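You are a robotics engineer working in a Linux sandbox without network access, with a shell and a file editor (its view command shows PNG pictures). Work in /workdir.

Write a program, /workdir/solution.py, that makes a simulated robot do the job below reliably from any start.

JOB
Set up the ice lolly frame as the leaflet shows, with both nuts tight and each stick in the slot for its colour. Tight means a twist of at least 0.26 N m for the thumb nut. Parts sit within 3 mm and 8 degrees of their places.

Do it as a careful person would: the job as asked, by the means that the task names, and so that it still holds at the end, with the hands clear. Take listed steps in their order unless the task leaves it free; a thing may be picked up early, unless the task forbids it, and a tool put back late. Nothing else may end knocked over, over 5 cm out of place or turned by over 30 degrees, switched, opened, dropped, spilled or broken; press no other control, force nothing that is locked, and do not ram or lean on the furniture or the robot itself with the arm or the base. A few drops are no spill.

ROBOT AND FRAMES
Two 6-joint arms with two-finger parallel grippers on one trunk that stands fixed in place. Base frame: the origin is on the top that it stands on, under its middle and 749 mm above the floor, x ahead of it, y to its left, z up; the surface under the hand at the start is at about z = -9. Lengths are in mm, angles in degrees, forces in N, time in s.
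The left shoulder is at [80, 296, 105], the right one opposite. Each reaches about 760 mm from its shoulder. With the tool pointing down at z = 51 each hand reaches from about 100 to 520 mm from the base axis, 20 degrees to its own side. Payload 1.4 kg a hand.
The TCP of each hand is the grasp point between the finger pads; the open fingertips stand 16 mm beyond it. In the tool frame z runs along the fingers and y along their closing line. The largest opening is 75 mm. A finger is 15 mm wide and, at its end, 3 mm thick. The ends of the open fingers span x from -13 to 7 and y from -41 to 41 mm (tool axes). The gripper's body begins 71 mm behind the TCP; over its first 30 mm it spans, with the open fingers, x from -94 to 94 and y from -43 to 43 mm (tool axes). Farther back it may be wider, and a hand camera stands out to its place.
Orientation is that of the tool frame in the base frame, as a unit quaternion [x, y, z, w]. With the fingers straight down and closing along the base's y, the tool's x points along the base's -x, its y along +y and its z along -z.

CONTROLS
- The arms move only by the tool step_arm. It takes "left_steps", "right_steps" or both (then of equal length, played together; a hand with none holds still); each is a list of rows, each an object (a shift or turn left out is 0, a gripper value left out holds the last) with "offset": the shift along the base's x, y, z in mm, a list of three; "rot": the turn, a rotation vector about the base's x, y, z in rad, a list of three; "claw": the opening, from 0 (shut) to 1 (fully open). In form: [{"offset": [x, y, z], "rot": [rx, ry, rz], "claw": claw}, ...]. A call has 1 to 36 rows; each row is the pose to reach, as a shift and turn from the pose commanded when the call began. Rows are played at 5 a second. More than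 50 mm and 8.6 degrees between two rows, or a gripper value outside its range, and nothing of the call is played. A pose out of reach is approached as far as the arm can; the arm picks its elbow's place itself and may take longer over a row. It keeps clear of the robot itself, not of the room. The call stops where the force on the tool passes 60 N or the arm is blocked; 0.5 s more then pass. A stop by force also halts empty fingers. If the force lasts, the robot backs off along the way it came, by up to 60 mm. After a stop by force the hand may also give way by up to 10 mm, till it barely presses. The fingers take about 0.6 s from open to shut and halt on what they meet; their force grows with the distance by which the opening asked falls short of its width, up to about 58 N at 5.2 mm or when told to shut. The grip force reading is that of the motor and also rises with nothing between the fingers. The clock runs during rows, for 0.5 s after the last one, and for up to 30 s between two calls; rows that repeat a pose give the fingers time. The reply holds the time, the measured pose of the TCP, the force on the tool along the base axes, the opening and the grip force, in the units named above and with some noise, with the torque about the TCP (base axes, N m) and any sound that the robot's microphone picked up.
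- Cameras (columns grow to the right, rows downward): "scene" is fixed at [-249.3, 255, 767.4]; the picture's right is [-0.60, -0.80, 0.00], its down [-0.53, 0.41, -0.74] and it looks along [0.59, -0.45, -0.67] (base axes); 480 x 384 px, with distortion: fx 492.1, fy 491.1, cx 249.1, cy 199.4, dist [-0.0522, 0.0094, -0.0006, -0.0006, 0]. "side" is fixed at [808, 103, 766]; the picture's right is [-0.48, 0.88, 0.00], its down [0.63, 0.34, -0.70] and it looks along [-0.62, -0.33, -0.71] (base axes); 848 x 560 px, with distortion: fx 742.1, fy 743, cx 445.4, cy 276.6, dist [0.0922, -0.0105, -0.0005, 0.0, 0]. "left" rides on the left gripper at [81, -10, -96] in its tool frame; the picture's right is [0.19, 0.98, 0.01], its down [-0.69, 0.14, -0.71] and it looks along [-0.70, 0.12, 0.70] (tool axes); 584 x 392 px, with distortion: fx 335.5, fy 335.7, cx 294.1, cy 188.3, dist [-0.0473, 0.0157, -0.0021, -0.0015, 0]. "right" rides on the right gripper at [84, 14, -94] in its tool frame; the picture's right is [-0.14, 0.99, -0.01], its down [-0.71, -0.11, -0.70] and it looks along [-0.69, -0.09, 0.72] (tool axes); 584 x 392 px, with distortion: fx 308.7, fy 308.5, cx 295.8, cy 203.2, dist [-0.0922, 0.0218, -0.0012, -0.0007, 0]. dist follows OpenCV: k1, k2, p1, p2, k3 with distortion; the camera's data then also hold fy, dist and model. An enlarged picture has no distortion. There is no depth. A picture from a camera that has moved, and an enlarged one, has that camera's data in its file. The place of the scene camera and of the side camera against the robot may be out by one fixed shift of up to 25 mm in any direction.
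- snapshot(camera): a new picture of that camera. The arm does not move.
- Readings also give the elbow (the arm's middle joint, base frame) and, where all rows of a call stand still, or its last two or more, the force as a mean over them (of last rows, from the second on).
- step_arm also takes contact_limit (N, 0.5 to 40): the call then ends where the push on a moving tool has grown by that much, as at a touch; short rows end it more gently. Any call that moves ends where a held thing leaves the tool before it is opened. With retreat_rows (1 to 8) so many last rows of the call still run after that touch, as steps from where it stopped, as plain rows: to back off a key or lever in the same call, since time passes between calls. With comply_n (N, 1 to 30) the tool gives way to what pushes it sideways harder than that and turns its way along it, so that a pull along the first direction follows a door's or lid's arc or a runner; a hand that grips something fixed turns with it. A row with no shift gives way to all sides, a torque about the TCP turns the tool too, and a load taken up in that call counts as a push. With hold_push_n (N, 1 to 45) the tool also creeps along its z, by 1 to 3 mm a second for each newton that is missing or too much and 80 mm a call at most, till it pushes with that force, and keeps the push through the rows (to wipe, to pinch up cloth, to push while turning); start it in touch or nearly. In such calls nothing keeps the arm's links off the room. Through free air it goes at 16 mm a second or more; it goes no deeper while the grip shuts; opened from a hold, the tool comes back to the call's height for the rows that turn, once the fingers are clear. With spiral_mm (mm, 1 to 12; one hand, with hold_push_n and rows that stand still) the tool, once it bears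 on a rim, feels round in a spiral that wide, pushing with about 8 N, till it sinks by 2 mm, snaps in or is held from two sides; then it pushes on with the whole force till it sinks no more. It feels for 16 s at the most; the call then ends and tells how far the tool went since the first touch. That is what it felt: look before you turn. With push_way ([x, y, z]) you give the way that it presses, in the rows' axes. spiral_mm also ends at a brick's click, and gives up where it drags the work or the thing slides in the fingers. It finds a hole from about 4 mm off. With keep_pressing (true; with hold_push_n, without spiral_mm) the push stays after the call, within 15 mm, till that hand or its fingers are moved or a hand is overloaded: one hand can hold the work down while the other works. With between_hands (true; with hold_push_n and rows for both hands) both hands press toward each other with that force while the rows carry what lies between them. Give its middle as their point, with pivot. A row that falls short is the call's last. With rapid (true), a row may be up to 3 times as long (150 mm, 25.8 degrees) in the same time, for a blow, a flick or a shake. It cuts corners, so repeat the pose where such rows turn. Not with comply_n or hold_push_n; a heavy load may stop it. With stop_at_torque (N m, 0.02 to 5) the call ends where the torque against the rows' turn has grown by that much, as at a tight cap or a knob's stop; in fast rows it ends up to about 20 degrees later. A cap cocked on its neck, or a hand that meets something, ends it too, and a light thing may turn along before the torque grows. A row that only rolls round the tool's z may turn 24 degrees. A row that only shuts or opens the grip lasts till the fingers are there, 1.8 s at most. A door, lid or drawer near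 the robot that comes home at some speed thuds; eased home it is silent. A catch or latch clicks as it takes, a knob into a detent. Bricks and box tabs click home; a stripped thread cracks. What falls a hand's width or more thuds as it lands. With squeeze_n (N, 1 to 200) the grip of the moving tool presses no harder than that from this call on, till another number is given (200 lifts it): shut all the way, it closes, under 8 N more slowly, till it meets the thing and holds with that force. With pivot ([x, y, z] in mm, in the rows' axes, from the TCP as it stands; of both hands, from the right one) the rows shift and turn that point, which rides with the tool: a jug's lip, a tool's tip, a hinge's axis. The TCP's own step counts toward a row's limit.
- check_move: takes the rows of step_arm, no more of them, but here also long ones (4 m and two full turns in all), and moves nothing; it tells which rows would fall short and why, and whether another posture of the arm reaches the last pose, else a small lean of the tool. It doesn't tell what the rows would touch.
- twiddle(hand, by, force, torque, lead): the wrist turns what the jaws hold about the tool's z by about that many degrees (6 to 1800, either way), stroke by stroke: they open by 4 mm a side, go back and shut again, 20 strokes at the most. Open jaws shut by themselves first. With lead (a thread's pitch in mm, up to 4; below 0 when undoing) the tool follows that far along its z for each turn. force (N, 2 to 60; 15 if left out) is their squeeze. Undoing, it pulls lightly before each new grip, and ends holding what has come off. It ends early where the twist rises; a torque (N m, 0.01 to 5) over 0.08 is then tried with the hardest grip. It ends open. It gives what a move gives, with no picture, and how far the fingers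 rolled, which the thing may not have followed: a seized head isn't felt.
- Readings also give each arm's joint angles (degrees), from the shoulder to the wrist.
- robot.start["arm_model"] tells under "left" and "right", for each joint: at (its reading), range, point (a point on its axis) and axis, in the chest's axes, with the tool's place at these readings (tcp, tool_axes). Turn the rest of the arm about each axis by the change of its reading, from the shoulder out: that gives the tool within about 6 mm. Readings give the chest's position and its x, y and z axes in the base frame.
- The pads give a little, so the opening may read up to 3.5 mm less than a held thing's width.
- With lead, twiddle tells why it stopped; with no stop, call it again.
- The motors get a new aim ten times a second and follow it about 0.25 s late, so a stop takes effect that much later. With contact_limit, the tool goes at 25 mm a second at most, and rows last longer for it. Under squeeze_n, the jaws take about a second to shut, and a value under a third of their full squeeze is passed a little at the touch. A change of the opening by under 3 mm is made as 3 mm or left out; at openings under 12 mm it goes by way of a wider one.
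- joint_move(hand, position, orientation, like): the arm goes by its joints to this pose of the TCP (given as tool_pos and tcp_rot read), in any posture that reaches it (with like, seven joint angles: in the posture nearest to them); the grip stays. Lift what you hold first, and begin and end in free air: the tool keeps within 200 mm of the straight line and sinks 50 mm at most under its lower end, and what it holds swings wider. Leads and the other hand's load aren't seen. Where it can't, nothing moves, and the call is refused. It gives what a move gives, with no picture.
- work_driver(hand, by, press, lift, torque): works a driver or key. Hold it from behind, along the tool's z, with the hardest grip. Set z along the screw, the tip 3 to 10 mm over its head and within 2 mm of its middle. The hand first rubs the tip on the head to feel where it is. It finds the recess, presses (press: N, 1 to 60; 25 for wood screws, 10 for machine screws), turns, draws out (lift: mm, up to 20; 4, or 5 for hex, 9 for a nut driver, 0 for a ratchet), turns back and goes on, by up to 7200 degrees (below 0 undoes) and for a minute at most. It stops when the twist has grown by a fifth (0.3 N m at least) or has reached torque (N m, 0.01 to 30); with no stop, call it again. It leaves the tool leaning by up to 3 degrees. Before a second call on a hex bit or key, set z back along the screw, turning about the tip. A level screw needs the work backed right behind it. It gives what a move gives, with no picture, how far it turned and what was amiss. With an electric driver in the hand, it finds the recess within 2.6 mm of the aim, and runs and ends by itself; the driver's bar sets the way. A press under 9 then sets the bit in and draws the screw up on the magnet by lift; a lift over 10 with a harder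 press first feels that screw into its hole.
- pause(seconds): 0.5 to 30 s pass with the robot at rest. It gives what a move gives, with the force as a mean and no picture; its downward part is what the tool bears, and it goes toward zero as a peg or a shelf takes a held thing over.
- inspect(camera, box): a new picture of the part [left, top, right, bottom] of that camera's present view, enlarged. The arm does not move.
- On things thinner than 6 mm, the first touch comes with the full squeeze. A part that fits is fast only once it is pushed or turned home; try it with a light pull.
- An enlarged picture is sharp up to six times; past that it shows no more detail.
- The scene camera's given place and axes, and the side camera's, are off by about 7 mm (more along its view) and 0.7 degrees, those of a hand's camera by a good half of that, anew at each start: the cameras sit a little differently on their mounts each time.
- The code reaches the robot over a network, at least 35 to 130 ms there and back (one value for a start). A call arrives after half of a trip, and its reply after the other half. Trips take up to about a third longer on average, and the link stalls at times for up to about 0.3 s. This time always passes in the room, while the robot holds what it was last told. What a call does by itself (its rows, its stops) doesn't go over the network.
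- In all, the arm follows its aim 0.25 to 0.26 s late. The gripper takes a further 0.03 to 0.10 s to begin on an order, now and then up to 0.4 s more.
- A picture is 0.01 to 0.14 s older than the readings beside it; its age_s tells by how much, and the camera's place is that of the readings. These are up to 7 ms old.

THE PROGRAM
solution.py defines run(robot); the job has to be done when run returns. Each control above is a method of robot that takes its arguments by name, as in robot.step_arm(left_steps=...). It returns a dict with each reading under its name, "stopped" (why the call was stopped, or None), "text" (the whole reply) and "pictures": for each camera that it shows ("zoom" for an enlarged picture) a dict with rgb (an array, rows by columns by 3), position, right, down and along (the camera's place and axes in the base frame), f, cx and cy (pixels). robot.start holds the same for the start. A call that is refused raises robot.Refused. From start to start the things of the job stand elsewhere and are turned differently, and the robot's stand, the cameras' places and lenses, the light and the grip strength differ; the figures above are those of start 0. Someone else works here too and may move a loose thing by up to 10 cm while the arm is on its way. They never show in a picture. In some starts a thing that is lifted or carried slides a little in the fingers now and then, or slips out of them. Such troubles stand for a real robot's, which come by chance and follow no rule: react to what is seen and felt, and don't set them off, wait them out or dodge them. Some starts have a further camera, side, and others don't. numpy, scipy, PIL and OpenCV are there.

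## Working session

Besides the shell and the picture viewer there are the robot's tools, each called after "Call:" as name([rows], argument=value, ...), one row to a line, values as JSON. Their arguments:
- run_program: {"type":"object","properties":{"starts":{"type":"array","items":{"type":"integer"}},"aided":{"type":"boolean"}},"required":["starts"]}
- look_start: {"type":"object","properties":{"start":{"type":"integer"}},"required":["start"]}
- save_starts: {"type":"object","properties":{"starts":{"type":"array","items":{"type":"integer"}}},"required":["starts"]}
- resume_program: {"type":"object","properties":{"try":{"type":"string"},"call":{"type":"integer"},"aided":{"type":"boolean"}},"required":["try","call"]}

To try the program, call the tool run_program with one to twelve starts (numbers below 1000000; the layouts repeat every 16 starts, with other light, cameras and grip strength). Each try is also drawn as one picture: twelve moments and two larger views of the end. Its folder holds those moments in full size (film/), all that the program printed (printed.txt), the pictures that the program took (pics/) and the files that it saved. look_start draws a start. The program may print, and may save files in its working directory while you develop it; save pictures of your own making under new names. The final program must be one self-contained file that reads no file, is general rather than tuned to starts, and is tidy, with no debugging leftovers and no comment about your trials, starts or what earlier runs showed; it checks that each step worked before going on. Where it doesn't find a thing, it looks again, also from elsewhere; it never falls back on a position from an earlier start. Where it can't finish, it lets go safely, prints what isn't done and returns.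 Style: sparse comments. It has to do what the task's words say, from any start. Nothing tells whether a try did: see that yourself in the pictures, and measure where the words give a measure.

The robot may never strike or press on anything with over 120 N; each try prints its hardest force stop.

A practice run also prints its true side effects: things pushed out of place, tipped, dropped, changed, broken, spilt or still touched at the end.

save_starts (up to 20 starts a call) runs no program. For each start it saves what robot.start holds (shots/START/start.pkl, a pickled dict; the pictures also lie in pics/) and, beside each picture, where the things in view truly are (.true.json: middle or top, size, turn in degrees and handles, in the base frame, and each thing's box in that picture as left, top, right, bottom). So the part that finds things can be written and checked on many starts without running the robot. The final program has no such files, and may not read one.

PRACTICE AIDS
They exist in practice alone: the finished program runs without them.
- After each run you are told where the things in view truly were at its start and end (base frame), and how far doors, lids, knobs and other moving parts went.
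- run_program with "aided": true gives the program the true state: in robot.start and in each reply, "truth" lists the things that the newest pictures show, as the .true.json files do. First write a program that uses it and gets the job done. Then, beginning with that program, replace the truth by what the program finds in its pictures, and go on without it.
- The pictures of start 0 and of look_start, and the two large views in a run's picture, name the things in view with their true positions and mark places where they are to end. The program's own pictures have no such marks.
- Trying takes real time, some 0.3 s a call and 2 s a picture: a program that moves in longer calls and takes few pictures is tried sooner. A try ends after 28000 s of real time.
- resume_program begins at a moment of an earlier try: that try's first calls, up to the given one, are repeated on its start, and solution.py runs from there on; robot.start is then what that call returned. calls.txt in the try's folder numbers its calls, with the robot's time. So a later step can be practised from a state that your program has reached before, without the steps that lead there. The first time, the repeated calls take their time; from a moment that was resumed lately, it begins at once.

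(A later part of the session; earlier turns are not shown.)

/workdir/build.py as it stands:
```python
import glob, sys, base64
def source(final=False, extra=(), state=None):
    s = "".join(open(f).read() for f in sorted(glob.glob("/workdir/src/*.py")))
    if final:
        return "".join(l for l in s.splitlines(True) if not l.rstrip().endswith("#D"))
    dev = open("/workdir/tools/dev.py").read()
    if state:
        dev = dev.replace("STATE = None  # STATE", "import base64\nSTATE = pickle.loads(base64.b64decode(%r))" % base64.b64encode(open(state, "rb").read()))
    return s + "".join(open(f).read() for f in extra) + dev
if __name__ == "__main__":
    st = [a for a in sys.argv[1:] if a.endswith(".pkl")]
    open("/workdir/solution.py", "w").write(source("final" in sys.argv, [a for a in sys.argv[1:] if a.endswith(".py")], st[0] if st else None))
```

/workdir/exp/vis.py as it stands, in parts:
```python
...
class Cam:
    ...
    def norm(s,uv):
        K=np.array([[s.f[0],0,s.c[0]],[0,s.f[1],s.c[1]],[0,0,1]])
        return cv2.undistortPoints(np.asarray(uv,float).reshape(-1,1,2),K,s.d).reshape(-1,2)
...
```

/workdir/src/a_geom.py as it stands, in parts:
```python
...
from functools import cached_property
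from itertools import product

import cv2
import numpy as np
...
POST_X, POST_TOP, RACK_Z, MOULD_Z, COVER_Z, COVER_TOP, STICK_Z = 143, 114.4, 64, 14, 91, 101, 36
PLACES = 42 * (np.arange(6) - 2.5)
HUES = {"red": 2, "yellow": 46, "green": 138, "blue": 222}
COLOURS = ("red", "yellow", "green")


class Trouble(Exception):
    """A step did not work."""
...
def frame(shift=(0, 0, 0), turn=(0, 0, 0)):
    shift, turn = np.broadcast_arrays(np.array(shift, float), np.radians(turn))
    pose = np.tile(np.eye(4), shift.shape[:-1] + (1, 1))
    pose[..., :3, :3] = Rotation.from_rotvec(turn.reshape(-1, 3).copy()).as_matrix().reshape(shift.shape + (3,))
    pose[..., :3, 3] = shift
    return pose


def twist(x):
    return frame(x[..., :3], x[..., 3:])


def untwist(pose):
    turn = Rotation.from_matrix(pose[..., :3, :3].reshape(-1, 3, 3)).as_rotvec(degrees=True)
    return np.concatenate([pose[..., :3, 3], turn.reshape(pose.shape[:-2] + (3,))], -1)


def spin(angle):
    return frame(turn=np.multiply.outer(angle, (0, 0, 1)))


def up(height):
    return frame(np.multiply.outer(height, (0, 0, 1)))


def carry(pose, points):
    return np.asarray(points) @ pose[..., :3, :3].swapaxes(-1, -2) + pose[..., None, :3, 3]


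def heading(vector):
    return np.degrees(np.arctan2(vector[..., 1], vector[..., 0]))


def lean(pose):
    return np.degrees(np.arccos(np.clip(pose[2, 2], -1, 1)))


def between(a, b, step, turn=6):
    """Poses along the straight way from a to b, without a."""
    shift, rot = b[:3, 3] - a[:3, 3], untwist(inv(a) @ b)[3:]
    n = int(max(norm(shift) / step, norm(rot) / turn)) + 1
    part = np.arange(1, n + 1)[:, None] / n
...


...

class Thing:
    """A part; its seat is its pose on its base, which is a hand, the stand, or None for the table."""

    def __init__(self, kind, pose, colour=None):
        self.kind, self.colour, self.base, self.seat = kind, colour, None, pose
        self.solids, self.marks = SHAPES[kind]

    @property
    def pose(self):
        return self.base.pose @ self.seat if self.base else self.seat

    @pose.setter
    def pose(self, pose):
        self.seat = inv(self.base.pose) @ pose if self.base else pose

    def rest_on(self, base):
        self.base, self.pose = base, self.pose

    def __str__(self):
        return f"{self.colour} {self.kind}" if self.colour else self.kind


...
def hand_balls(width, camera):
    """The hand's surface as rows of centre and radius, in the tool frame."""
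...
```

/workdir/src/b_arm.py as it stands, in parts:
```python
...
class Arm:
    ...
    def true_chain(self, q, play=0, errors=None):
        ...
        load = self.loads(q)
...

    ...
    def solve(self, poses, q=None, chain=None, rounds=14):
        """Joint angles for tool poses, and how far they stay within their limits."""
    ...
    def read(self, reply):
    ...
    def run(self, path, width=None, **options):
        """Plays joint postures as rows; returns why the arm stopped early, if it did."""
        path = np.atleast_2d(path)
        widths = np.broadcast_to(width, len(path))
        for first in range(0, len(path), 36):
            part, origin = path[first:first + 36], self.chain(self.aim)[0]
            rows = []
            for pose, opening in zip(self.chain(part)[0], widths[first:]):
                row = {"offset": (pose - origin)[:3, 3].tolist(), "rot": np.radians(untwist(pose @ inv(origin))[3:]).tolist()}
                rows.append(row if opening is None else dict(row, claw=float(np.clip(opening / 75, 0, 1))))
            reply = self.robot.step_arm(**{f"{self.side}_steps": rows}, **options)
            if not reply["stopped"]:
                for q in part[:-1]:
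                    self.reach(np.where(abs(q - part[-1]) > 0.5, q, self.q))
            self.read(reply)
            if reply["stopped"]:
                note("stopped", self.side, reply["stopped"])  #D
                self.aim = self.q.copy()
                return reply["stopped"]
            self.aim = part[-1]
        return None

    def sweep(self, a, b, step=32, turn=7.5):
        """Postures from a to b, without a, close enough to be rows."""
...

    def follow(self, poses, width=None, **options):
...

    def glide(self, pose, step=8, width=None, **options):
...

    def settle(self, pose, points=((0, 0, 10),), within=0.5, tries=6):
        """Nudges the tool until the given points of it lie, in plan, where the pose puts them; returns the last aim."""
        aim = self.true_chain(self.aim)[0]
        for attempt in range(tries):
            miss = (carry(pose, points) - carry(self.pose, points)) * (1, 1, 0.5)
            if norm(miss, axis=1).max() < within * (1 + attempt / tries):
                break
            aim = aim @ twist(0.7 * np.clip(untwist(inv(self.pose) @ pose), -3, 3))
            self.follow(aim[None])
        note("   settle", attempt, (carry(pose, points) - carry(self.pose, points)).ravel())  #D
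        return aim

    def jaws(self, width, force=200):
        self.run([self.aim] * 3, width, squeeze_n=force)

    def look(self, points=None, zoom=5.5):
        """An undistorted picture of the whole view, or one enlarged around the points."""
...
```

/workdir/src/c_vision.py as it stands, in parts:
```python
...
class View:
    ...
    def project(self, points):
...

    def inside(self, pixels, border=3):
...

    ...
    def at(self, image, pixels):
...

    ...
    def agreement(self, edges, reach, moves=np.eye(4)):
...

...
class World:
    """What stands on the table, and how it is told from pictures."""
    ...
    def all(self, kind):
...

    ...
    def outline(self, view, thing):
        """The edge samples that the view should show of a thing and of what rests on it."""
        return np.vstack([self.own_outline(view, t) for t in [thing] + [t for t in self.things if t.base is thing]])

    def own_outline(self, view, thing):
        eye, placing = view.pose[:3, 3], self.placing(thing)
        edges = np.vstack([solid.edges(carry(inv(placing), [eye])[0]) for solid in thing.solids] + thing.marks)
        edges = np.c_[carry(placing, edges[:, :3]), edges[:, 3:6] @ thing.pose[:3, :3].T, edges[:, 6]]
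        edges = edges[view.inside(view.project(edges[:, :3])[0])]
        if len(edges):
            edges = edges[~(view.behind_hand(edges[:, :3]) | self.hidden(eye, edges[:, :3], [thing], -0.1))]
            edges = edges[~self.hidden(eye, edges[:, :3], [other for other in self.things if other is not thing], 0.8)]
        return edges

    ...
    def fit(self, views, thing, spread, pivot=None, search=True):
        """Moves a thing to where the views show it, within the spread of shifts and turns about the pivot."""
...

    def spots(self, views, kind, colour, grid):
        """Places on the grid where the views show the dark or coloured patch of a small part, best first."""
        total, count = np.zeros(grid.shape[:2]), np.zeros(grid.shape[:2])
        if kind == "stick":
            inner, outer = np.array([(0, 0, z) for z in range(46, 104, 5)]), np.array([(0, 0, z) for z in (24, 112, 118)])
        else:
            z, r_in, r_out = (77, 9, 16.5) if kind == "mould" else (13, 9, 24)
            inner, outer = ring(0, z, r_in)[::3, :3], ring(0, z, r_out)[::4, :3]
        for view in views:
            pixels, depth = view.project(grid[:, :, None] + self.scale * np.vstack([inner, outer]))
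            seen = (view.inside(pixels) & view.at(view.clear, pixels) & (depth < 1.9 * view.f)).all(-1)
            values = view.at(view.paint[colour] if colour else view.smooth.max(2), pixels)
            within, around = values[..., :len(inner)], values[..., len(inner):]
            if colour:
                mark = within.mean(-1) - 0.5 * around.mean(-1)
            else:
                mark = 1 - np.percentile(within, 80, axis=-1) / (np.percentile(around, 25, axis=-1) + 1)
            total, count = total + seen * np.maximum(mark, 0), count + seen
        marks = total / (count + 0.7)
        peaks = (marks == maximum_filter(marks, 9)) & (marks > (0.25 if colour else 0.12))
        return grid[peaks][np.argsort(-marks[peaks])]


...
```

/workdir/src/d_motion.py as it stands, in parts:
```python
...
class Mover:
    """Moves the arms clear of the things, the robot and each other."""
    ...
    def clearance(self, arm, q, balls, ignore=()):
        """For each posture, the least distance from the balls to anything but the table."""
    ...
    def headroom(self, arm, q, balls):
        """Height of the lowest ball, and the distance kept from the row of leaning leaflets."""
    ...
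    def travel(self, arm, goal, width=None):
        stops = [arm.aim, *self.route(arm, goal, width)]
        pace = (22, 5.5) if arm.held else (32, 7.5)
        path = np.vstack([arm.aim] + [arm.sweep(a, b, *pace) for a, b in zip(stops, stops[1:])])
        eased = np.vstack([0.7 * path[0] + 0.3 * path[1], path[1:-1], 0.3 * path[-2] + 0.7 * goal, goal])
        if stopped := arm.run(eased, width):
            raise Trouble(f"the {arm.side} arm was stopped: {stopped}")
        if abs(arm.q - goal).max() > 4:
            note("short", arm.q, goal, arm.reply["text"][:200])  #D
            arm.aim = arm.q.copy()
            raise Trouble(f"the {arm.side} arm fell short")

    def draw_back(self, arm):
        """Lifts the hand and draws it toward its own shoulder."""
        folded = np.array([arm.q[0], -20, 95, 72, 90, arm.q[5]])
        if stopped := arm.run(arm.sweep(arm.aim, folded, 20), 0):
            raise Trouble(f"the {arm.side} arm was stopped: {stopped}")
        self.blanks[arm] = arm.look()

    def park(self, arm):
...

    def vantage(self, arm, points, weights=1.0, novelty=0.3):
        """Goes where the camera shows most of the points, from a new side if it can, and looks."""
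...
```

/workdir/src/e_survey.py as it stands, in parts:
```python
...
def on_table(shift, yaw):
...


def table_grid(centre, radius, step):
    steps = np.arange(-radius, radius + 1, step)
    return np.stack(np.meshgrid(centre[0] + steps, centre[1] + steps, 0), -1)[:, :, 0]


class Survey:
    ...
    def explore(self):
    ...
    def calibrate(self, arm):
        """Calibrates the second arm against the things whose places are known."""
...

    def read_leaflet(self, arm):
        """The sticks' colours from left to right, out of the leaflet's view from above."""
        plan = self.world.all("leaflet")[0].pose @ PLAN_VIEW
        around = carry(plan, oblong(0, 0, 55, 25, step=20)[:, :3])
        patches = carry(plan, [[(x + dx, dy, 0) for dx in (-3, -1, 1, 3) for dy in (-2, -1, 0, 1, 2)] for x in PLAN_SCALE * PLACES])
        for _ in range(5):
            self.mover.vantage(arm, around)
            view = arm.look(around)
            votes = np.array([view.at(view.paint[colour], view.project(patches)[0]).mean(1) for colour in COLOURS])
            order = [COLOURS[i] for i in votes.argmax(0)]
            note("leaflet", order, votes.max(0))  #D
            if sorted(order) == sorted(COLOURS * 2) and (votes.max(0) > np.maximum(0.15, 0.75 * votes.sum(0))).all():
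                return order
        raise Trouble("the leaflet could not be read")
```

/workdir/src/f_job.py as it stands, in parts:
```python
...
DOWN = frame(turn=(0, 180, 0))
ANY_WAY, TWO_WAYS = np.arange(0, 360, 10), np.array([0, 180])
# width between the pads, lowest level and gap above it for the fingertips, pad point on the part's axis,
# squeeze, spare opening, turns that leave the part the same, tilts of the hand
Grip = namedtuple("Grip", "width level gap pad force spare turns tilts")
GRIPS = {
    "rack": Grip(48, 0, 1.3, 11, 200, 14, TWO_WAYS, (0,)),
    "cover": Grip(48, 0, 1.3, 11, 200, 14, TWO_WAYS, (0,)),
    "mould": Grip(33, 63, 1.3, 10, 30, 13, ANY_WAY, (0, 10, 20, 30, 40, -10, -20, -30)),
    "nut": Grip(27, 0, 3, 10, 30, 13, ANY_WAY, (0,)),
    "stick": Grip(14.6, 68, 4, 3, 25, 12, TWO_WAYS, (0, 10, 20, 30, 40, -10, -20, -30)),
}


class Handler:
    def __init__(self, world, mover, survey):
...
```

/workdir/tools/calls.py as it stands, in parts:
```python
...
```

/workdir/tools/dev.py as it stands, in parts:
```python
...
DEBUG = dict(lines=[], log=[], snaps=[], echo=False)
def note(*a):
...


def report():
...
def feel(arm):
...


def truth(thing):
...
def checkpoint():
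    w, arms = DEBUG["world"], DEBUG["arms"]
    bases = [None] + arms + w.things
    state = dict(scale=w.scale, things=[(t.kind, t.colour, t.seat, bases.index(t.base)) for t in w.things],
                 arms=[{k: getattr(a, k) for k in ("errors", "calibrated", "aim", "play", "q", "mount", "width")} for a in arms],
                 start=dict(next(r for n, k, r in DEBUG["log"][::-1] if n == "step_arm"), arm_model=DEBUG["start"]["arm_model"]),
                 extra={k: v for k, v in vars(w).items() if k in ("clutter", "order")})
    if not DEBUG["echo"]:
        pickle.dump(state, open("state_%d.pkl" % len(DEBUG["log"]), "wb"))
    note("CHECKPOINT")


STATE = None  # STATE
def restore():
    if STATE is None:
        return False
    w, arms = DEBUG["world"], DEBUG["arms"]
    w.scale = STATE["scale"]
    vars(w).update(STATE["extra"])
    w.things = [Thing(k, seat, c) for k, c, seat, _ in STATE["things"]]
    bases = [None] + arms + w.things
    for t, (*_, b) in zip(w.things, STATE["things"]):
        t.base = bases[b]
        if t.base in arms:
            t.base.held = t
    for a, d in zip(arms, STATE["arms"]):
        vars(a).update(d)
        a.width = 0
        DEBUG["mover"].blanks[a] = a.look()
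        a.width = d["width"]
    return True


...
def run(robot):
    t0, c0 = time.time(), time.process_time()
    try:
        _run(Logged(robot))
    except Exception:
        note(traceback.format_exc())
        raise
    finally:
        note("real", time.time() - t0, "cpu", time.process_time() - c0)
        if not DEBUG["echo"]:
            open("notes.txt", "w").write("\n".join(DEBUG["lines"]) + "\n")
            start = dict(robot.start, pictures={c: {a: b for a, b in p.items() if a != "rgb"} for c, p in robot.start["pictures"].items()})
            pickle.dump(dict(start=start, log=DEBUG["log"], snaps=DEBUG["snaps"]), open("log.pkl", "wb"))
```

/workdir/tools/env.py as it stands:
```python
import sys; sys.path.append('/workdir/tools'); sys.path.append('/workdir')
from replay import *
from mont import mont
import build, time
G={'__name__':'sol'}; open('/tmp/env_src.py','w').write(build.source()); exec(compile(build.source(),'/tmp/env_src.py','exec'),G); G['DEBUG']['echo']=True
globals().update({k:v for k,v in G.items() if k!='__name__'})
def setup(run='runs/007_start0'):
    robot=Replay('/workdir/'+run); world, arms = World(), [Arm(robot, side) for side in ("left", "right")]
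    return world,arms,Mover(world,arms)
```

```bash
cd /workdir
python3 - <<'E'
import re
def sub(f,a,b):
    s=open(f).read(); assert a in s,(f,a); open(f,'w').write(s.replace(a,b,1))
def cut(f,a,b,new):
    s=open(f).read(); i=s.index(a); j=s.index(b,i) if b else len(s); open(f,'w').write(s[:i]+new+s[j:])
open('tools/ed.py','w').write('''def sub(f,a,b):
    f='/workdir/src/'+f if '/' not in f else f
    s=open(f).read(); assert a in s,(f,a); open(f,'w').write(s.replace(a,b,1))
def cut(f,a,b,new):
    f='/workdir/src/'+f if '/' not in f else f
    s=open(f).read(); i=s.index(a); j=s.index(b,i) if b else len(s); open(f,'w').write(s[:i]+new+s[j:])
''')
sub('src/b_arm.py','''        """Plays joint postures as rows; returns why the arm stopped early, if it did."""''','''        """Plays joint postures as rows; tells whether a limit on force or torque ended them early."""''')
sub('src/b_arm.py','''                return reply["stopped"]
            self.aim = part[-1]
        return None''','''                if options.keys() & {"contact_limit", "stop_at_torque"}:
                    return True
                raise Trouble(f"the {self.side} arm was {reply['stopped']}")
            self.aim = part[-1]
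        return False''')
cut('src/b_arm.py','    def settle(','    def jaws(','''    def settle(self, pose, points, within, tries=8):
        """Comes down to a pose afresh until the given points of the tool lie, in plan, where it puts them."""
        lag = np.zeros(6)
        for attempt in range(tries):
            miss = (carry(pose, points) - carry(self.pose, points)) * (1, 1, 0.4)
            if norm(miss, axis=1).max() < within * (1 + attempt / tries):
                break
            lag += np.clip(untwist(inv(self.pose) @ self.true_chain(self.aim)[0]), -3, 3)
            self.follow(up(np.array([1.5, 0])) @ pose @ twist(lag / (attempt + 3)))
        note("   settle", attempt, (carry(pose, points) - carry(self.pose, points)).ravel())  #D

''')
cut('src/d_motion.py','        if stopped := arm.run(eased','        if abs(arm.q - goal)','        arm.run(eased, width)\n')
cut('src/d_motion.py','        if stopped := arm.run(arm.sweep','        self.blanks[arm] =','        arm.run(arm.sweep(arm.aim, folded, 20), 0)\n')
sub('src/a_geom.py','''

class Thing:''','''
ANY_WAY, TWO_WAYS = np.arange(0, 360, 10), np.array([0, 180])
# The ways a part can lie on a level surface, each with the turns in which it looks different.
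RESTS = {
    "stand": [(frame(), np.arange(0, 180, 4))],
    "rack": [(frame(), np.arange(0, 180, 4))],
    "cover": [(frame(), np.arange(0, 180, 4))],
    "mould": [(frame(), [0]), (frame((-42, 0, 12.5), (0, 83.6, 0)), ANY_WAY)],
    "nut": [(frame(), [0]), (frame((-10, 0, 13.5), (0, 90, 0)), ANY_WAY[::2])],
    "stick": [(frame((-60, 0, 1.5), (0, 85.2, 0)) @ spin(90), ANY_WAY), (frame((-60, 0, 5), (0, 83, 0)), ANY_WAY)],
}


class Thing:''')
sub('src/c_vision.py','''        return np.vstack([self.own_outline(view, t) for t in [thing] + [t for t in self.things if t.base is thing]])

    def own_outline(self, view, thing):''','''        return np.vstack([self.own_outline(view, t, self.things) for t in [thing] + [t for t in self.things if t.base is thing]])

    def own_outline(self, view, thing, others):''')
sub('src/c_vision.py','[other for other in self.things if other is not thing]','[other for other in others if other is not thing]')
sub('src/c_vision.py','''    def spots(self''','''    def scan(self, view, kind, places, attitudes):
        """Poses within 30 mm of the places, in any of the attitudes, where the view's edges suggest a part; best first."""
        steps = np.arange(-30, 30, 3)
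        moves, found = frame([(x, y, 0) for x in steps for y in steps]), []
        for place in places:
            best = (0, None)
            for pose in frame(place) @ attitudes:
                edges = self.own_outline(view, Thing(kind, pose), [])
                if len(edges) >= 25:
                    marks = view.agreement(self.random.permutation(edges)[:60], 4, moves).mean(1)
                    best = max(best, (marks.max(), moves[marks.argmax()] @ pose), key=first)
            found.append(best)
        return [pose for mark, pose in sorted(found, key=first, reverse=True) if mark > 0.45]

    def spots(self''')
sub('src/a_geom.py','''from itertools import product
''','''from itertools import product
from operator import itemgetter
''')
sub('src/a_geom.py','''COLOURS = ("red", "yellow", "green")
''','''COLOURS = ("red", "yellow", "green")
SEEN = 0.62
first = itemgetter(0)
''')
sub('src/b_arm.py','''        for first in range(0, len(path), 36):
            part, origin = path[first:first + 36]''','''        for done in range(0, len(path), 36):
            part, origin = path[done:done + 36]''')
sub('src/b_arm.py','widths[first:]','widths[done:]')
sub('src/e_survey.py','''    def read_leaflet(''','''    def close_views(self, arm, thing, count):
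        views = []
        for _ in range(count):
            corners = self.world.corners(thing)
            self.mover.vantage(arm, corners[::3], novelty=0.5)
            views.append(arm.look(np.vstack([corners - 10, corners + 10])))
        return views

    def find_again(self, arm, thing):
        """Looks for a part that was moved or dropped: nearby and as it stood, then farther and lying any way."""
        world, last, views = self.world, thing.pose, []
        centre = world.corners(thing).mean(0)
        rests = [frame(rest[:3, 3] * (world.scale - 1)) @ rest for rest, _ in RESTS[thing.kind]]
        anyhow = np.vstack([spin(np.array(turns)) @ rest for rest, (_, turns) in zip(rests, RESTS[thing.kind])])
        as_before = spin(heading(last[:3, 0]))[None] @ rests[0]
        for radius, attitudes in ((120, as_before), (120, anyhow), (240, anyhow), (420, anyhow)):
            thing.pose = up(-1000)
            places = table_grid(centre, radius, 60).reshape(-1, 3)
            places, weights = places[norm(places - centre * (1, 1, 0), axis=1) < radius + 20], 1.0
            guesses = []
            for _ in range(2 + radius // 200):
                view = self.mover.vantage(arm, places, weights)
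                pixels, depth = view.project(places)
                seen = view.inside(pixels, -20) & view.at(view.clear, pixels) & (depth < 600)
                views, weights = views + [view], weights * np.where(seen, 0.3, 1)
                guesses += world.scan(view, thing.kind, places[seen | (len(attitudes) == 1)], attitudes)[:5]
            found = []
            for thing.pose in guesses:
                quality = world.fit(views[-4:], thing, (4, 4, 3, 2, 2, 4), frame(world.corners(thing).mean(0)))
                if quality > 0.45 and self.is_new(thing):
                    found.append((quality, thing.pose))
            note("again", thing, radius, len(guesses), [round(float(f[0]), 2) for f in found])  #D
            for _, thing.pose in sorted(found, key=first, reverse=True)[:2]:
                quality = world.fit(self.close_views(arm, thing, 2), thing, (3, 3, 3, 3, 3, 4), frame(world.corners(thing).mean(0)))
                note("   close", quality, untwist(thing.pose))  #D
                truth(thing)  #D
                if quality > SEEN and self.is_new(thing):
                    level(thing)
                    return
        thing.pose = last
        raise Trouble(f"the {thing} was not found again")

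    def is_new(self, thing):
        middle = self.world.corners(thing).mean(0)
        return all(t is thing or norm(self.world.corners(t).mean(0) - middle) > 14 for t in self.world.all(thing.kind))

    def read_leaflet(''')
sub('src/e_survey.py','''def table_grid(''','''def level(thing):
    """Stands a thing squarely on the table if it nearly is; tells whether it is."""
    if flat := lean(thing.pose) < (3 if thing.kind in ("mould", "nut") else 1.5) and abs(thing.pose[2, 3]) < 2:
        thing.pose = frame(thing.pose[:3, 3] * (1, 1, 0), (0, 0, heading(thing.pose[:3, 0])))
    return flat


def table_grid(''')
E
cat > src/f_hand.py <<'E'


# ---------------------------------------------------------------- handling

DOWN = frame(turn=(0, 180, 0))
TIPS = [(-6, 0, 16), (7, 0, 16)]
TOUCH = 9
# width between the pads, turn of the closing line from the part's y, level that the fingertips stay above,
# squeeze, turns that leave the part the same, tilts of the hand about the closing line
Grip = namedtuple("Grip", "width turn level force turns tilts")
LEANS = (0, 10, 20, 30, 40, 52, -10, -20, -30, -40)
GRIPS = {
    "rack": Grip(48, 0, 0, 200, TWO_WAYS, (0,)),
    "cover": Grip(48, 0, 0, 200, TWO_WAYS, (0,)),
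    "mould": Grip(33, 0, 63, 30, ANY_WAY, LEANS),
    "nut": Grip(27, 0, 1.5, 30, ANY_WAY, (0,)),
    "stick": Grip(14.6, 90, 71, 25, TWO_WAYS, LEANS),
}


class Lost(Trouble):
    """A part is not where it was last seen."""


class Handler:
    """Picks parts up and sets them down, looking at each stage."""

    def __init__(self, world, mover):
        self.world, self.mover = world, mover

    def grasps(self, kind, tilt):
        """The tool's poses in the part's frame."""
        grip = GRIPS[kind]
        tool = spin(grip.turn) @ DOWN @ frame(turn=(0, -tilt, 0)) @ up(-3 if kind == "stick" and tilt < 45 else -10)
        return spin(grip.turns) @ up(grip.level * self.world.scale + 1.4 - carry(tool, TIPS)[:, 2].min()) @ tool

    def opening(self, thing):
        return GRIPS[thing.kind].width * self.world.scale + 13

    def rate(self, arm, thing, tools, rise):
        """How well the arm can come down to each tool pose from that far above; 0 if it cannot."""
        q, room = arm.solve(up(np.array([0, 0.25, 1]) * rise)[:, None] @ tools)
        room, marks = room.min(0), np.zeros(len(tools))
        balls = hand_balls(self.opening(thing), arm.mount[:3, 3])
        if (able := room > 0.5).any():
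            q = q[:, able].reshape(-1, 6)
            height, ahead = self.mover.headroom(arm, q, balls)
            gap = np.minimum(self.mover.clearance(arm, q, balls, [thing]), ahead) * (height > 0.4)
            marks[able] = (1 - np.exp(-room[able] / 5)) * (1 - np.exp(-(gap.reshape(3, -1).min(0) - 0.5).clip(0) / 5))
        return marks

    def plan(self, arm, thing, source, target, rise):
        """The best grasp for taking a thing from one pose to another, after its merit."""
        options = []
        for tilt in GRIPS[thing.kind].tilts:
            grasps = self.grasps(thing.kind, tilt)
            picks = self.rate(arm, thing, source @ grasps, 50)
            places = self.rate(arm, thing, target @ grasps, rise) if picks.any() else picks
            options.append((picks.max() * places.max() * (1 - abs(tilt) / 130), grasps[picks.argmax()]))
        return max(options, key=first)

    def go(self, arm, tool, width=None):
        q, room = arm.solve(tool)
        if room < 0:
            raise Trouble(f"the {arm.side} arm does not reach")
        self.mover.travel(arm, q, width)

    def lift(self, arm, height):
        """Raises the hand by that much, or as far as it goes."""
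        start = arm.true_chain(arm.aim)[0]
        poses = between(start, up(height) @ start, 7)
        if (able := arm.solve(poses, np.tile(arm.aim, (len(poses), 1)))[1] > 0).any():
            arm.follow(poses[able])

    def sight(self, arm, thing, views):
        """Takes one more look at a loose part and corrects its place."""
        before, turn = thing.pose, 0.01 if thing.kind in ("mould", "nut") else 1
        views.append(arm.look(self.world.corners(thing)))
        if level(thing):
            quality = self.world.fit(views[-1:], thing, on_table(2.5, turn))
        else:
            self.world.fit(views, thing, (2, 2, 1, 2, 2, 4), frame(self.world.corners(thing).mean(0)))
            quality = self.world.quality(views[-1:], thing) or 0
        note("   sight", thing, quality, untwist(inv(before) @ thing.pose))  #D
        if quality < SEEN:
            truth(thing)  #D
            thing.pose = before
            raise Lost(thing)

    def feel_hold(self, arm):
        thing = arm.held
        if arm.width < 0.5 * GRIPS[thing.kind].width:
            arm.held = None
            thing.rest_on(None)
            raise Lost(thing)

    def check_hold(self, arm, views=None):
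        """Measures how the held part lies in the hand."""
        self.feel_hold(arm)
        thing, before = arm.held, arm.held.seat
        for spread in ((2, 0.6, 2, 0.7, 3, 0.7), (6, 0.6, 6, 2, 15, 3)):
            thing.seat = before
            corners = self.world.corners(thing)
            views = views or [arm.look(np.vstack([corners - 2 * spread[0], corners + 2 * spread[0]]))]
            quality = self.world.fit(views, thing, spread, arm.pose @ up(10))
            note("   hold", thing, arm.width, quality, untwist(up(-10) @ thing.seat @ inv(before) @ up(10)), thing.sd)  #D
            if quality > SEEN:
                return
            views = None
        thing.seat = before
        raise Trouble(f"the {thing} does not lie in the hand as it should")

    def pick(self, arm, thing, grasp):
        note("pick", thing, arm.side, untwist(thing.pose), "tilt", lean(grasp @ DOWN))  #D
        self.go(arm, up(50) @ thing.pose @ grasp, self.opening(thing))
        above = self.world.corners(thing)[:, 2].max() + 3 - carry(thing.pose @ grasp, TIPS)[:, 2].min()
        views = []
        for height in (above, 0):
            self.sight(arm, thing, views)
            tool = up(height) @ thing.pose @ grasp
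            if arm.glide(tool, 5, contact_limit=TOUCH):
                raise Trouble(f"the hand met something on its way to the {thing}")
        self.sight(arm, thing, views)
        if norm((thing.pose @ grasp - tool)[:3, 3]) > 3:
            raise Trouble(f"the {thing} has shifted")
        arm.settle(thing.pose @ grasp, TIPS, 0.8, 3)
        arm.jaws(0, GRIPS[thing.kind].force)
        note("   shut", arm.width, untwist(inv(thing.pose @ grasp) @ arm.pose), feel(arm))  #D
        arm.held = thing
        thing.rest_on(arm)
        thing.seat = frame((0, -carry(thing.seat, grasp[None, :3, 3])[0, 1], 0)) @ thing.seat
        self.feel_hold(arm)
        self.lift(arm, 50)
        self.check_hold(arm)

    def sight_stand(self, views, seat):
        stand = self.world.all("stand")[0]
        level(stand)
        before = stand.pose
        quality = self.world.fit(views, stand, (2, 2, 0.3, 0.05, 0.05, 0.5), stand.pose @ seat)
        note("   stand", quality, untwist(inv(before @ seat) @ stand.pose @ seat), stand.sd)  #D
        if quality < 0.55:
            stand.pose = before
            raise Lost(stand)

    def present(self, arm, seat, entry):
        """Brings the held part over its seat, which it enters that far above; returns the seat as it is to be turned."""
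        thing, stand = arm.held, self.world.all("stand")[0]
        seats = seat @ spin(GRIPS[thing.kind].turns)
        marks = self.rate(arm, thing, stand.pose @ seats @ inv(thing.seat), entry + 10)
        if not marks.any():
            raise Trouble(f"the {thing} cannot be set in as it is held")
        seat = seats[marks.argmax()]
        hover = stand.pose @ seat @ up(entry + 10) @ inv(thing.seat)
        if thing.kind in ("rack", "cover"):
            asides = frame(np.outer((125, 100, 70, 40, 0), hover[:3, 0] * (1, 1, 0)) - 55 * stand.pose[:3, 1]) @ hover
            q, room = arm.solve(asides)
            self.go(arm, asides[((room > 1) & (self.mover.clearance(arm, q, self.mover.balls(arm, arm.width)) > 7)).argmax()])
            views = [arm.look()]
            self.check_hold(arm, views)
            self.sight_stand(views, seat)
            arm.glide(stand.pose @ seat @ up(entry + 10) @ inv(thing.seat), 12)
        else:
            self.go(arm, hover)
            self.check_hold(arm)
            around = carry(stand.pose @ seat, list(product((-35, 35), (-35, 35), (entry - 15, entry + 15))))
            self.sight_stand([arm.look(around)], seat)
        return seat

    def enter(self, arm, seat, entry, depth):
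        """Feeds the held part that deep into or onto its seat, trying again where it catches."""
        thing, stand = arm.held, self.world.all("stand")[0]
        reach = POST_X * self.world.scale * (thing.kind in ("rack", "cover"))
        ends, mouth = [(-reach, 0, 0), (reach, 0, 0)], stand.pose @ seat @ up(entry)
        for attempt in range(12):
            guess = mouth @ twist(self.world.random.normal(size=6) * (1, 1, 0, 0, 0, 0.3) * min(0.15 * attempt, 0.9))
            arm.glide(guess @ up(5) @ inv(thing.seat), 4)
            self.check_hold(arm)
            arm.glide(guess @ up(2) @ inv(thing.seat), 2)
            arm.settle(guess @ up(2) @ inv(thing.seat), carry(thing.seat, ends), 1 if thing.kind == "mould" else 0.45)
            arm.glide(guess @ up(-depth) @ inv(thing.seat), 1.5, contact_limit=TOUCH)
            self.check_hold(arm)
            heights = carry(inv(mouth) @ thing.pose, ends)[:, 2]
            note("   entered", attempt, carry(inv(mouth) @ thing.pose, ends).ravel(), feel(arm))  #D
            if heights.max() < -depth / 2:
                return
        raise Trouble(f"the {thing} does not go in")

    def let_go(self, arm, base):
        thing = arm.held
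        arm.jaws(self.opening(thing))
        arm.held = None
        thing.rest_on(base)
        self.lift(arm, 40)

    def lower(self, arm, seat):
        thing, stand = arm.held, self.world.all("stand")[0]
        for attempt in range(5):
            wobble = twist(self.world.random.normal(size=6) * (0.5, 0.5, 0, 0, 0, 0.15) * (attempt > 0))
            arm.glide(stand.pose @ seat @ wobble @ up(-0.5) @ inv(thing.seat), 4, contact_limit=TOUCH + 2 * attempt)
            self.feel_hold(arm)
            note("   down", untwist(inv(stand.pose @ seat) @ thing.pose), feel(arm))  #D
            if (inv(stand.pose @ seat) @ thing.pose)[2, 3] < 1.5:
                return
            self.lift(arm, 2)
            self.check_hold(arm)
        raise Trouble(f"the {thing} does not go down")

    def check_seat(self, arm, thing, seat):
        thing.seat = seat
        corners = self.world.corners(thing)
        quality = self.world.fit([arm.look(corners)], thing, (1.5, 1.5, 1, 0.7, 0.7, 4), thing.pose @ up(GRIPS[thing.kind].level))
        miss = untwist(inv(seat) @ thing.seat)
        note("   seated", quality, miss)  #D
        truth(thing)  #D
        if quality < SEEN:
            thing.rest_on(None)
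            raise Lost(thing)
        thing.seat = seat
E
git -C /workdir status >/dev/null 2>&1 || echo nogit; rm src/f_job.py; cat > src/g_job.py <<'E'


# ---------------------------------------------------------------- the job

Step = namedtuple("Step", "kind colour x z entry")


class Job:
    def __init__(self, robot):
        self.world, self.arms = World(), [Arm(robot, side) for side in ("left", "right")]
        self.mover = Mover(self.world, self.arms)
        self.survey, self.handler = Survey(self.world, self.mover), Handler(self.world, self.mover)
        self.arm = None
        DEBUG.update(world=self.world, arms=self.arms, mover=self.mover, job=self)  #D

    def prepare(self):
        for arm in self.arms:
            self.mover.draw_back(arm)
        self.arm = self.survey.explore()
        report()  #D
        self.order = self.survey.read_leaflet(self.arm)

    def steps(self):
        return [Step("rack", None, 0, RACK_Z, POST_TOP),
                *[Step("mould", None, x, MOULD_Z, RACK_Z + 10) for x in PLACES[::-1]],
                Step("cover", None, 0, COVER_Z, POST_TOP),
                *[Step("stick", colour, x, STICK_Z, COVER_TOP) for colour, x in zip(self.order, PLACES)]]

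    def use(self, arm):
        if arm is not self.arm:
            self.mover.park(self.arm)
            self.arm = arm
        if not arm.calibrated:
            self.survey.calibrate(arm)

    def install(self, step):
        world, handler, stand = self.world, self.handler, self.world.all("stand")[0]
        seat, entry = frame(np.multiply((step.x, 0, step.z), world.scale)), (step.entry - step.z) * world.scale
        options = []
        for thing, arm in product(world.all(step.kind), self.arms):
            if not thing.base and thing.colour == step.colour:
                merit, grasp = handler.plan(arm, thing, thing.pose, stand.pose @ seat, entry + 10)
                options.append((merit * (1 if arm is self.arm else 0.3), arm, thing, grasp))
        note("STEP", step, [round(float(o[0]), 2) for o in options])  #D
        merit, arm, thing, grasp = max(options, key=first)
        if not merit:
            raise Trouble(f"the {thing} cannot be reached")
        self.use(arm)
        handler.pick(arm, thing, grasp)
        seat = handler.present(arm, seat, entry)
        handler.enter(arm, seat, entry, 7)
        handler.lower(arm, seat)
        handler.let_go(arm, stand)
        handler.check_seat(arm, thing, seat)

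    def do(self, step):
        for attempt in range(4):
            checkpoint()  #D
            try:
                return self.install(step)
            except Trouble as trouble:
                note("TROUBLE", type(trouble).__name__, trouble)  #D
                if self.arm.held:
                    raise
                self.handler.lift(self.arm, 50)
                if isinstance(trouble, Lost):
                    self.survey.find_again(self.arm, trouble.args[0])
        raise Trouble("gave up")


def run(robot):
    job = Job(robot)
    if not restore():
        job.prepare()
    for step in job.steps()[sum(bool(t.base) for t in job.world.things):]:
        job.do(step)
    job.mover.park(job.arm)
E
python3 - <<'E'
import sys; sys.path.append('/workdir/tools')
from ed import *
sub('tools/dev.py','''if k in ("clutter", "order")})''','''if k in ("clutter", "vacant")}, order=DEBUG["job"].order, arm=arms.index(DEBUG["job"].arm))''')
sub('tools/dev.py','''    vars(w).update(STATE["extra"])
''','''    vars(w).update(STATE["extra"])
    DEBUG["job"].order, DEBUG["job"].arm = STATE["order"], arms[STATE["arm"]]
''')
sub('tools/dev.py','''start=dict(next(r for n, k, r in DEBUG["log"][::-1] if n == "step_arm"),''','''start=dict(next((r for n, k, r in DEBUG["log"][::-1] if n == "step_arm" and isinstance(r, dict)), DEBUG["start"]),''')
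sub('tools/dev.py','''        note(traceback.format_exc())
        raise
''','''        note(traceback.format_exc())
        print("EXC", traceback.format_exc().splitlines()[-1][:200])
''')
E
python3 build.py && python3 -c "import solution"
```

```text
nogit
```

Call:
run_program(starts=[0,1,2,4], aided=true)

```text
start 0: the program ran to its end; ended at 186 s after 84 calls; force stops 0; side effects: none; picture: runs/009_start0/film.png
truly, at the start (base frame, mm): mould stand middle [349.0, -218.0, 46.0], turned -89.0 degrees; mould rack middle [203.0, -227.0, -4.0], turned -84.0 degrees; slotted cover middle [434.0, -215.0, -4.0], turned -90.0 degrees; lolly mould middle [214.0, -19.0, 28.0], turned -81.0 degrees; green stick middle [303.0, -448.0, 45.0], turned -87.0 degrees; lolly mould middle [349.0, 108.0, 28.0], turned -114.0 degrees; yellow stick middle [368.0, -445.0, 45.0], turned -87.0 degrees; lolly mould middle [285.0, -28.0, 28.0], turned -116.0 degrees; red stick middle [237.0, -452.0, 45.0], turned -87.0 degrees; lolly mould middle [205.0, 52.0, 28.0], turned -73.0 degrees; red stick middle [270.0, -450.0, 45.0], turned -87.0 degrees; lolly mould middle [444.0, -14.0, 28.0], turned -90.0 degrees; yellow stick middle [401.0, -443.0, 45.0], turned -87.0 degrees; lolly mould middle [394.0, 45.0, 28.0], turned -108.0 degrees; green stick middle [335.0, -446.0, 45.0], turned -87.0 degrees; thumb nut middle [378.0, -523.0, -1.0], turned -75.0 degrees
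truly, at the end (base frame, mm): mould stand middle [349.0, -218.0, 46.0], turned -89.0 degrees; mould rack middle [348.0, -218.0, 58.0], turned 91.0 degrees; slotted cover middle [434.0, -215.0, -4.0], turned -90.0 degrees; lolly mould middle [214.0, -19.0, 28.0], turned -81.0 degrees; green stick middle [303.0, -448.0, 45.0], turned -87.0 degrees; lolly mould middle [349.0, 108.0, 28.0], turned -114.0 degrees; yellow stick middle [368.0, -445.0, 45.0], turned -87.0 degrees; lolly mould middle [285.0, -28.0, 28.0], turned -116.0 degrees; red stick middle [237.0, -452.0, 45.0], turned -87.0 degrees; lolly mould middle [205.0, 52.0, 28.0], turned -73.0 degrees; red stick middle [270.0, -450.0, 45.0], turned -87.0 degrees; lolly mould middle [444.0, -14.0, 28.0], turned -90.0 degrees; yellow stick middle [401.0, -443.0, 45.0], turned -87.0 degrees; lolly mould middle [394.0, 45.0, 28.0], turned -108.0 degrees; green stick middle [335.0, -446.0, 45.0], turned -87.0 degrees; thumb nut middle [378.0, -523.0, -1.0], turned -75.0 degrees
EXC <run_path>.Trouble: gave up

start 1: the program ran to its end; ended at 179 s after 74 calls; force stops 0; side effects: none; picture: runs/009_start1/film.png
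truly, at the start (base frame, mm): mould stand middle [336.0, -172.0, 51.0], turned -87.0 degrees; mould rack middle [199.0, -177.0, 0.0], turned -99.0 degrees; slotted cover middle [438.0, -169.0, 0.0], turned -88.0 degrees; lolly mould middle [181.0, 10.0, 33.0], turned -83.0 degrees; red stick middle [253.0, -411.0, 50.0], turned -85.0 degrees; lolly mould middle [100.0, 53.0, 33.0], turned -74.0 degrees; green stick middle [319.0, -406.0, 50.0], turned -85.0 degrees; lolly mould middle [264.0, 21.0, 33.0], turned -97.0 degrees; yellow stick middle [384.0, -400.0, 50.0], turned -85.0 degrees; lolly mould middle [180.0, 79.0, 33.0], turned -94.0 degrees; yellow stick middle [417.0, -398.0, 50.0], turned -85.0 degrees; lolly mould middle [341.0, 31.0, 33.0], turned -77.0 degrees; green stick middle [351.0, -403.0, 50.0], turned -85.0 degrees; lolly mould middle [423.0, 36.0, 33.0], turned -58.0 degrees; red stick middle [286.0, -409.0, 50.0], turned -85.0 degrees; thumb nut middle [108.0, -467.0, 3.0], turned -92.0 degrees
truly, at the end (base frame, mm): mould stand middle [336.0, -172.0, 51.0], turned -87.0 degrees; mould rack middle [199.0, -177.0, 0.0], turned -99.0 degrees; slotted cover middle [438.0, -169.0, 0.0], turned -88.0 degrees; lolly mould middle [181.0, 10.0, 33.0], turned -83.0 degrees; red stick middle [253.0, -411.0, 50.0], turned -85.0 degrees; lolly mould middle [100.0, 53.0, 33.0], turned -74.0 degrees; green stick middle [319.0, -406.0, 50.0], turned -85.0 degrees; lolly mould middle [264.0, 21.0, 33.0], turned -97.0 degrees; yellow stick middle [384.0, -400.0, 50.0], turned -85.0 degrees; lolly mould middle [180.0, 79.0, 33.0], turned -94.0 degrees; yellow stick middle [417.0, -398.0, 50.0], turned -85.0 degrees; lolly mould middle [341.0,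 31.0, 33.0], turned -77.0 degrees; green stick middle [351.0, -403.0, 50.0], turned -85.0 degrees; lolly mould middle [423.0, 36.0, 33.0], turned -58.0 degrees; red stick middle [286.0, -409.0, 50.0], turned -85.0 degrees; thumb nut middle [108.0, -467.0, 3.0], turned -92.0 degrees
EXC <run_path>.Trouble: the leaflet could not be read

start 2: the program ran to its end; ended at 438 s after 247 calls; force stops 0; side effects: none; picture: runs/009_start2/film.png
truly, at the start (base frame, mm): mould stand middle [353.0, -184.0, 59.0], turned -85.0 degrees; mould rack middle [215.0, -189.0, 5.0], turned -75.0 degrees; slotted cover middle [442.0, -134.0, 5.0], turned -82.0 degrees; lolly mould middle [194.0, 17.0, 40.0], turned -78.0 degrees; green stick middle [322.0, -409.0, 58.0], turned -84.0 degrees; lolly mould middle [151.0, 81.0, 40.0], turned -85.0 degrees; yellow stick middle [390.0, -402.0, 58.0], turned -84.0 degrees; lolly mould middle [282.0, 22.0, 40.0], turned -96.0 degrees; red stick middle [252.0, -416.0, 58.0], turned -84.0 degrees; lolly mould middle [210.0, 114.0, 40.0], turned -73.0 degrees; red stick middle [285.0, -412.0, 58.0], turned -84.0 degrees; lolly mould middle [350.0, 44.0, 40.0], turned -88.0 degrees; yellow stick middle [428.0, -399.0, 58.0], turned -84.0 degrees; lolly mould middle [318.0, 113.0, 40.0], turned -81.0 degrees; green stick middle [355.0, -406.0, 58.0], turned -84.0 degrees; thumb nut middle [219.0, -489.0, 8.0], turned -82.0 degrees
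truly, at the end (base frame, mm): mould stand middle [353.0, -184.0, 59.0], turned -85.0 degrees; mould rack middle [352.0, -183.0, 71.0], turned 95.0 degrees; slotted cover middle [442.0, -134.0, 5.0], turned -82.0 degrees; lolly mould middle [361.0, -293.0, 54.0], turned -127.0 degrees; green stick middle [322.0, -409.0, 58.0], turned -84.0 degrees; lolly mould middle [357.0, -249.0, 54.0], turned -94.0 degrees; yellow stick middle [390.0, -402.0, 58.0], turned -84.0 degrees; lolly mould middle [353.0, -206.0, 54.0], turned -114.0 degrees; red stick middle [252.0, -416.0, 58.0], turned -84.0 degrees; lolly mould middle [346.0, -119.0, 54.0], turned 19.0 degrees; red stick middle [285.0, -412.0, 58.0], turned -84.0 degrees; lolly mould middle [350.0, -162.0, 54.0], turned -69.0 degrees; yellow stick middle [428.0, -399.0, 58.0], turned -84.0 degrees; lolly mould middle [318.0, 113.0, 40.0], turned -81.0 degrees; green stick middle [355.0, -406.0, 58.0], turned -84.0 degrees; thumb nut middle [219.0, -489.0, 8.0], turned -82.0 degrees
EXC <run_path>.Trouble: gave up

start 4: the program ran to its end; ended at 72 s after 39 calls; force stops 0; side effects: none; picture: runs/009_start4/film.png
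truly, at the start (base frame, mm): mould stand middle [286.0, -254.0, 53.0], turned -101.0 degrees; mould rack middle [182.0, -247.0, 3.0], turned -111.0 degrees; slotted cover middle [367.0, -284.0, 3.0], turned -100.0 degrees; lolly mould middle [135.0, -48.0, 35.0], turned -112.0 degrees; red stick middle [122.0, -442.0, 52.0], turned -100.0 degrees; lolly mould middle [160.0, 26.0, 35.0], turned -100.0 degrees; yellow stick middle [251.0, -464.0, 52.0], turned -100.0 degrees; lolly mould middle [230.0, -47.0, 35.0], turned -126.0 degrees; green stick middle [187.0, -453.0, 52.0], turned -100.0 degrees; lolly mould middle [255.0, 28.0, 35.0], turned -136.0 degrees; green stick middle [219.0, -459.0, 52.0], turned -100.0 degrees; lolly mould middle [410.0, -59.0, 35.0], turned -131.0 degrees; yellow stick middle [284.0, -470.0, 52.0], turned -100.0 degrees; lolly mould middle [328.0, -1.0, 35.0], turned -92.0 degrees; red stick middle [154.0, -447.0, 52.0], turned -100.0 degrees; thumb nut middle [33.0, -515.0, 6.0], turned -102.0 degrees
truly, at the end (base frame, mm): mould stand middle [286.0, -254.0, 53.0], turned -101.0 degrees; mould rack middle [182.0, -247.0, 3.0], turned -111.0 degrees; slotted cover middle [367.0, -284.0, 3.0], turned -100.0 degrees; lolly mould middle [135.0, -48.0, 35.0], turned -112.0 degrees; red stick middle [122.0, -442.0, 52.0], turned -100.0 degrees; lolly mould middle [160.0, 26.0, 35.0], turned -100.0 degrees; yellow stick middle [251.0, -464.0, 52.0], turned -100.0 degrees; lolly mould middle [230.0, -47.0, 35.0], turned -126.0 degrees; green stick middle [187.0, -453.0, 52.0], turned -100.0 degrees; lolly mould middle [255.0, 28.0, 35.0], turned -136.0 degrees; green stick middle [219.0, -459.0, 52.0], turned -100.0 degrees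; lolly mould middle [410.0, -59.0, 35.0], turned -131.0 degrees; yellow stick middle [284.0, -470.0, 52.0], turned -100.0 degrees; lolly mould middle [328.0, -1.0, 35.0], turned -92.0 degrees; red stick middle [154.0, -447.0, 52.0], turned -100.0 degrees; thumb nut middle [33.0, -515.0, 6.0], turned -102.0 degrees
EXC <run_path>.Trouble: the rack was not found
```

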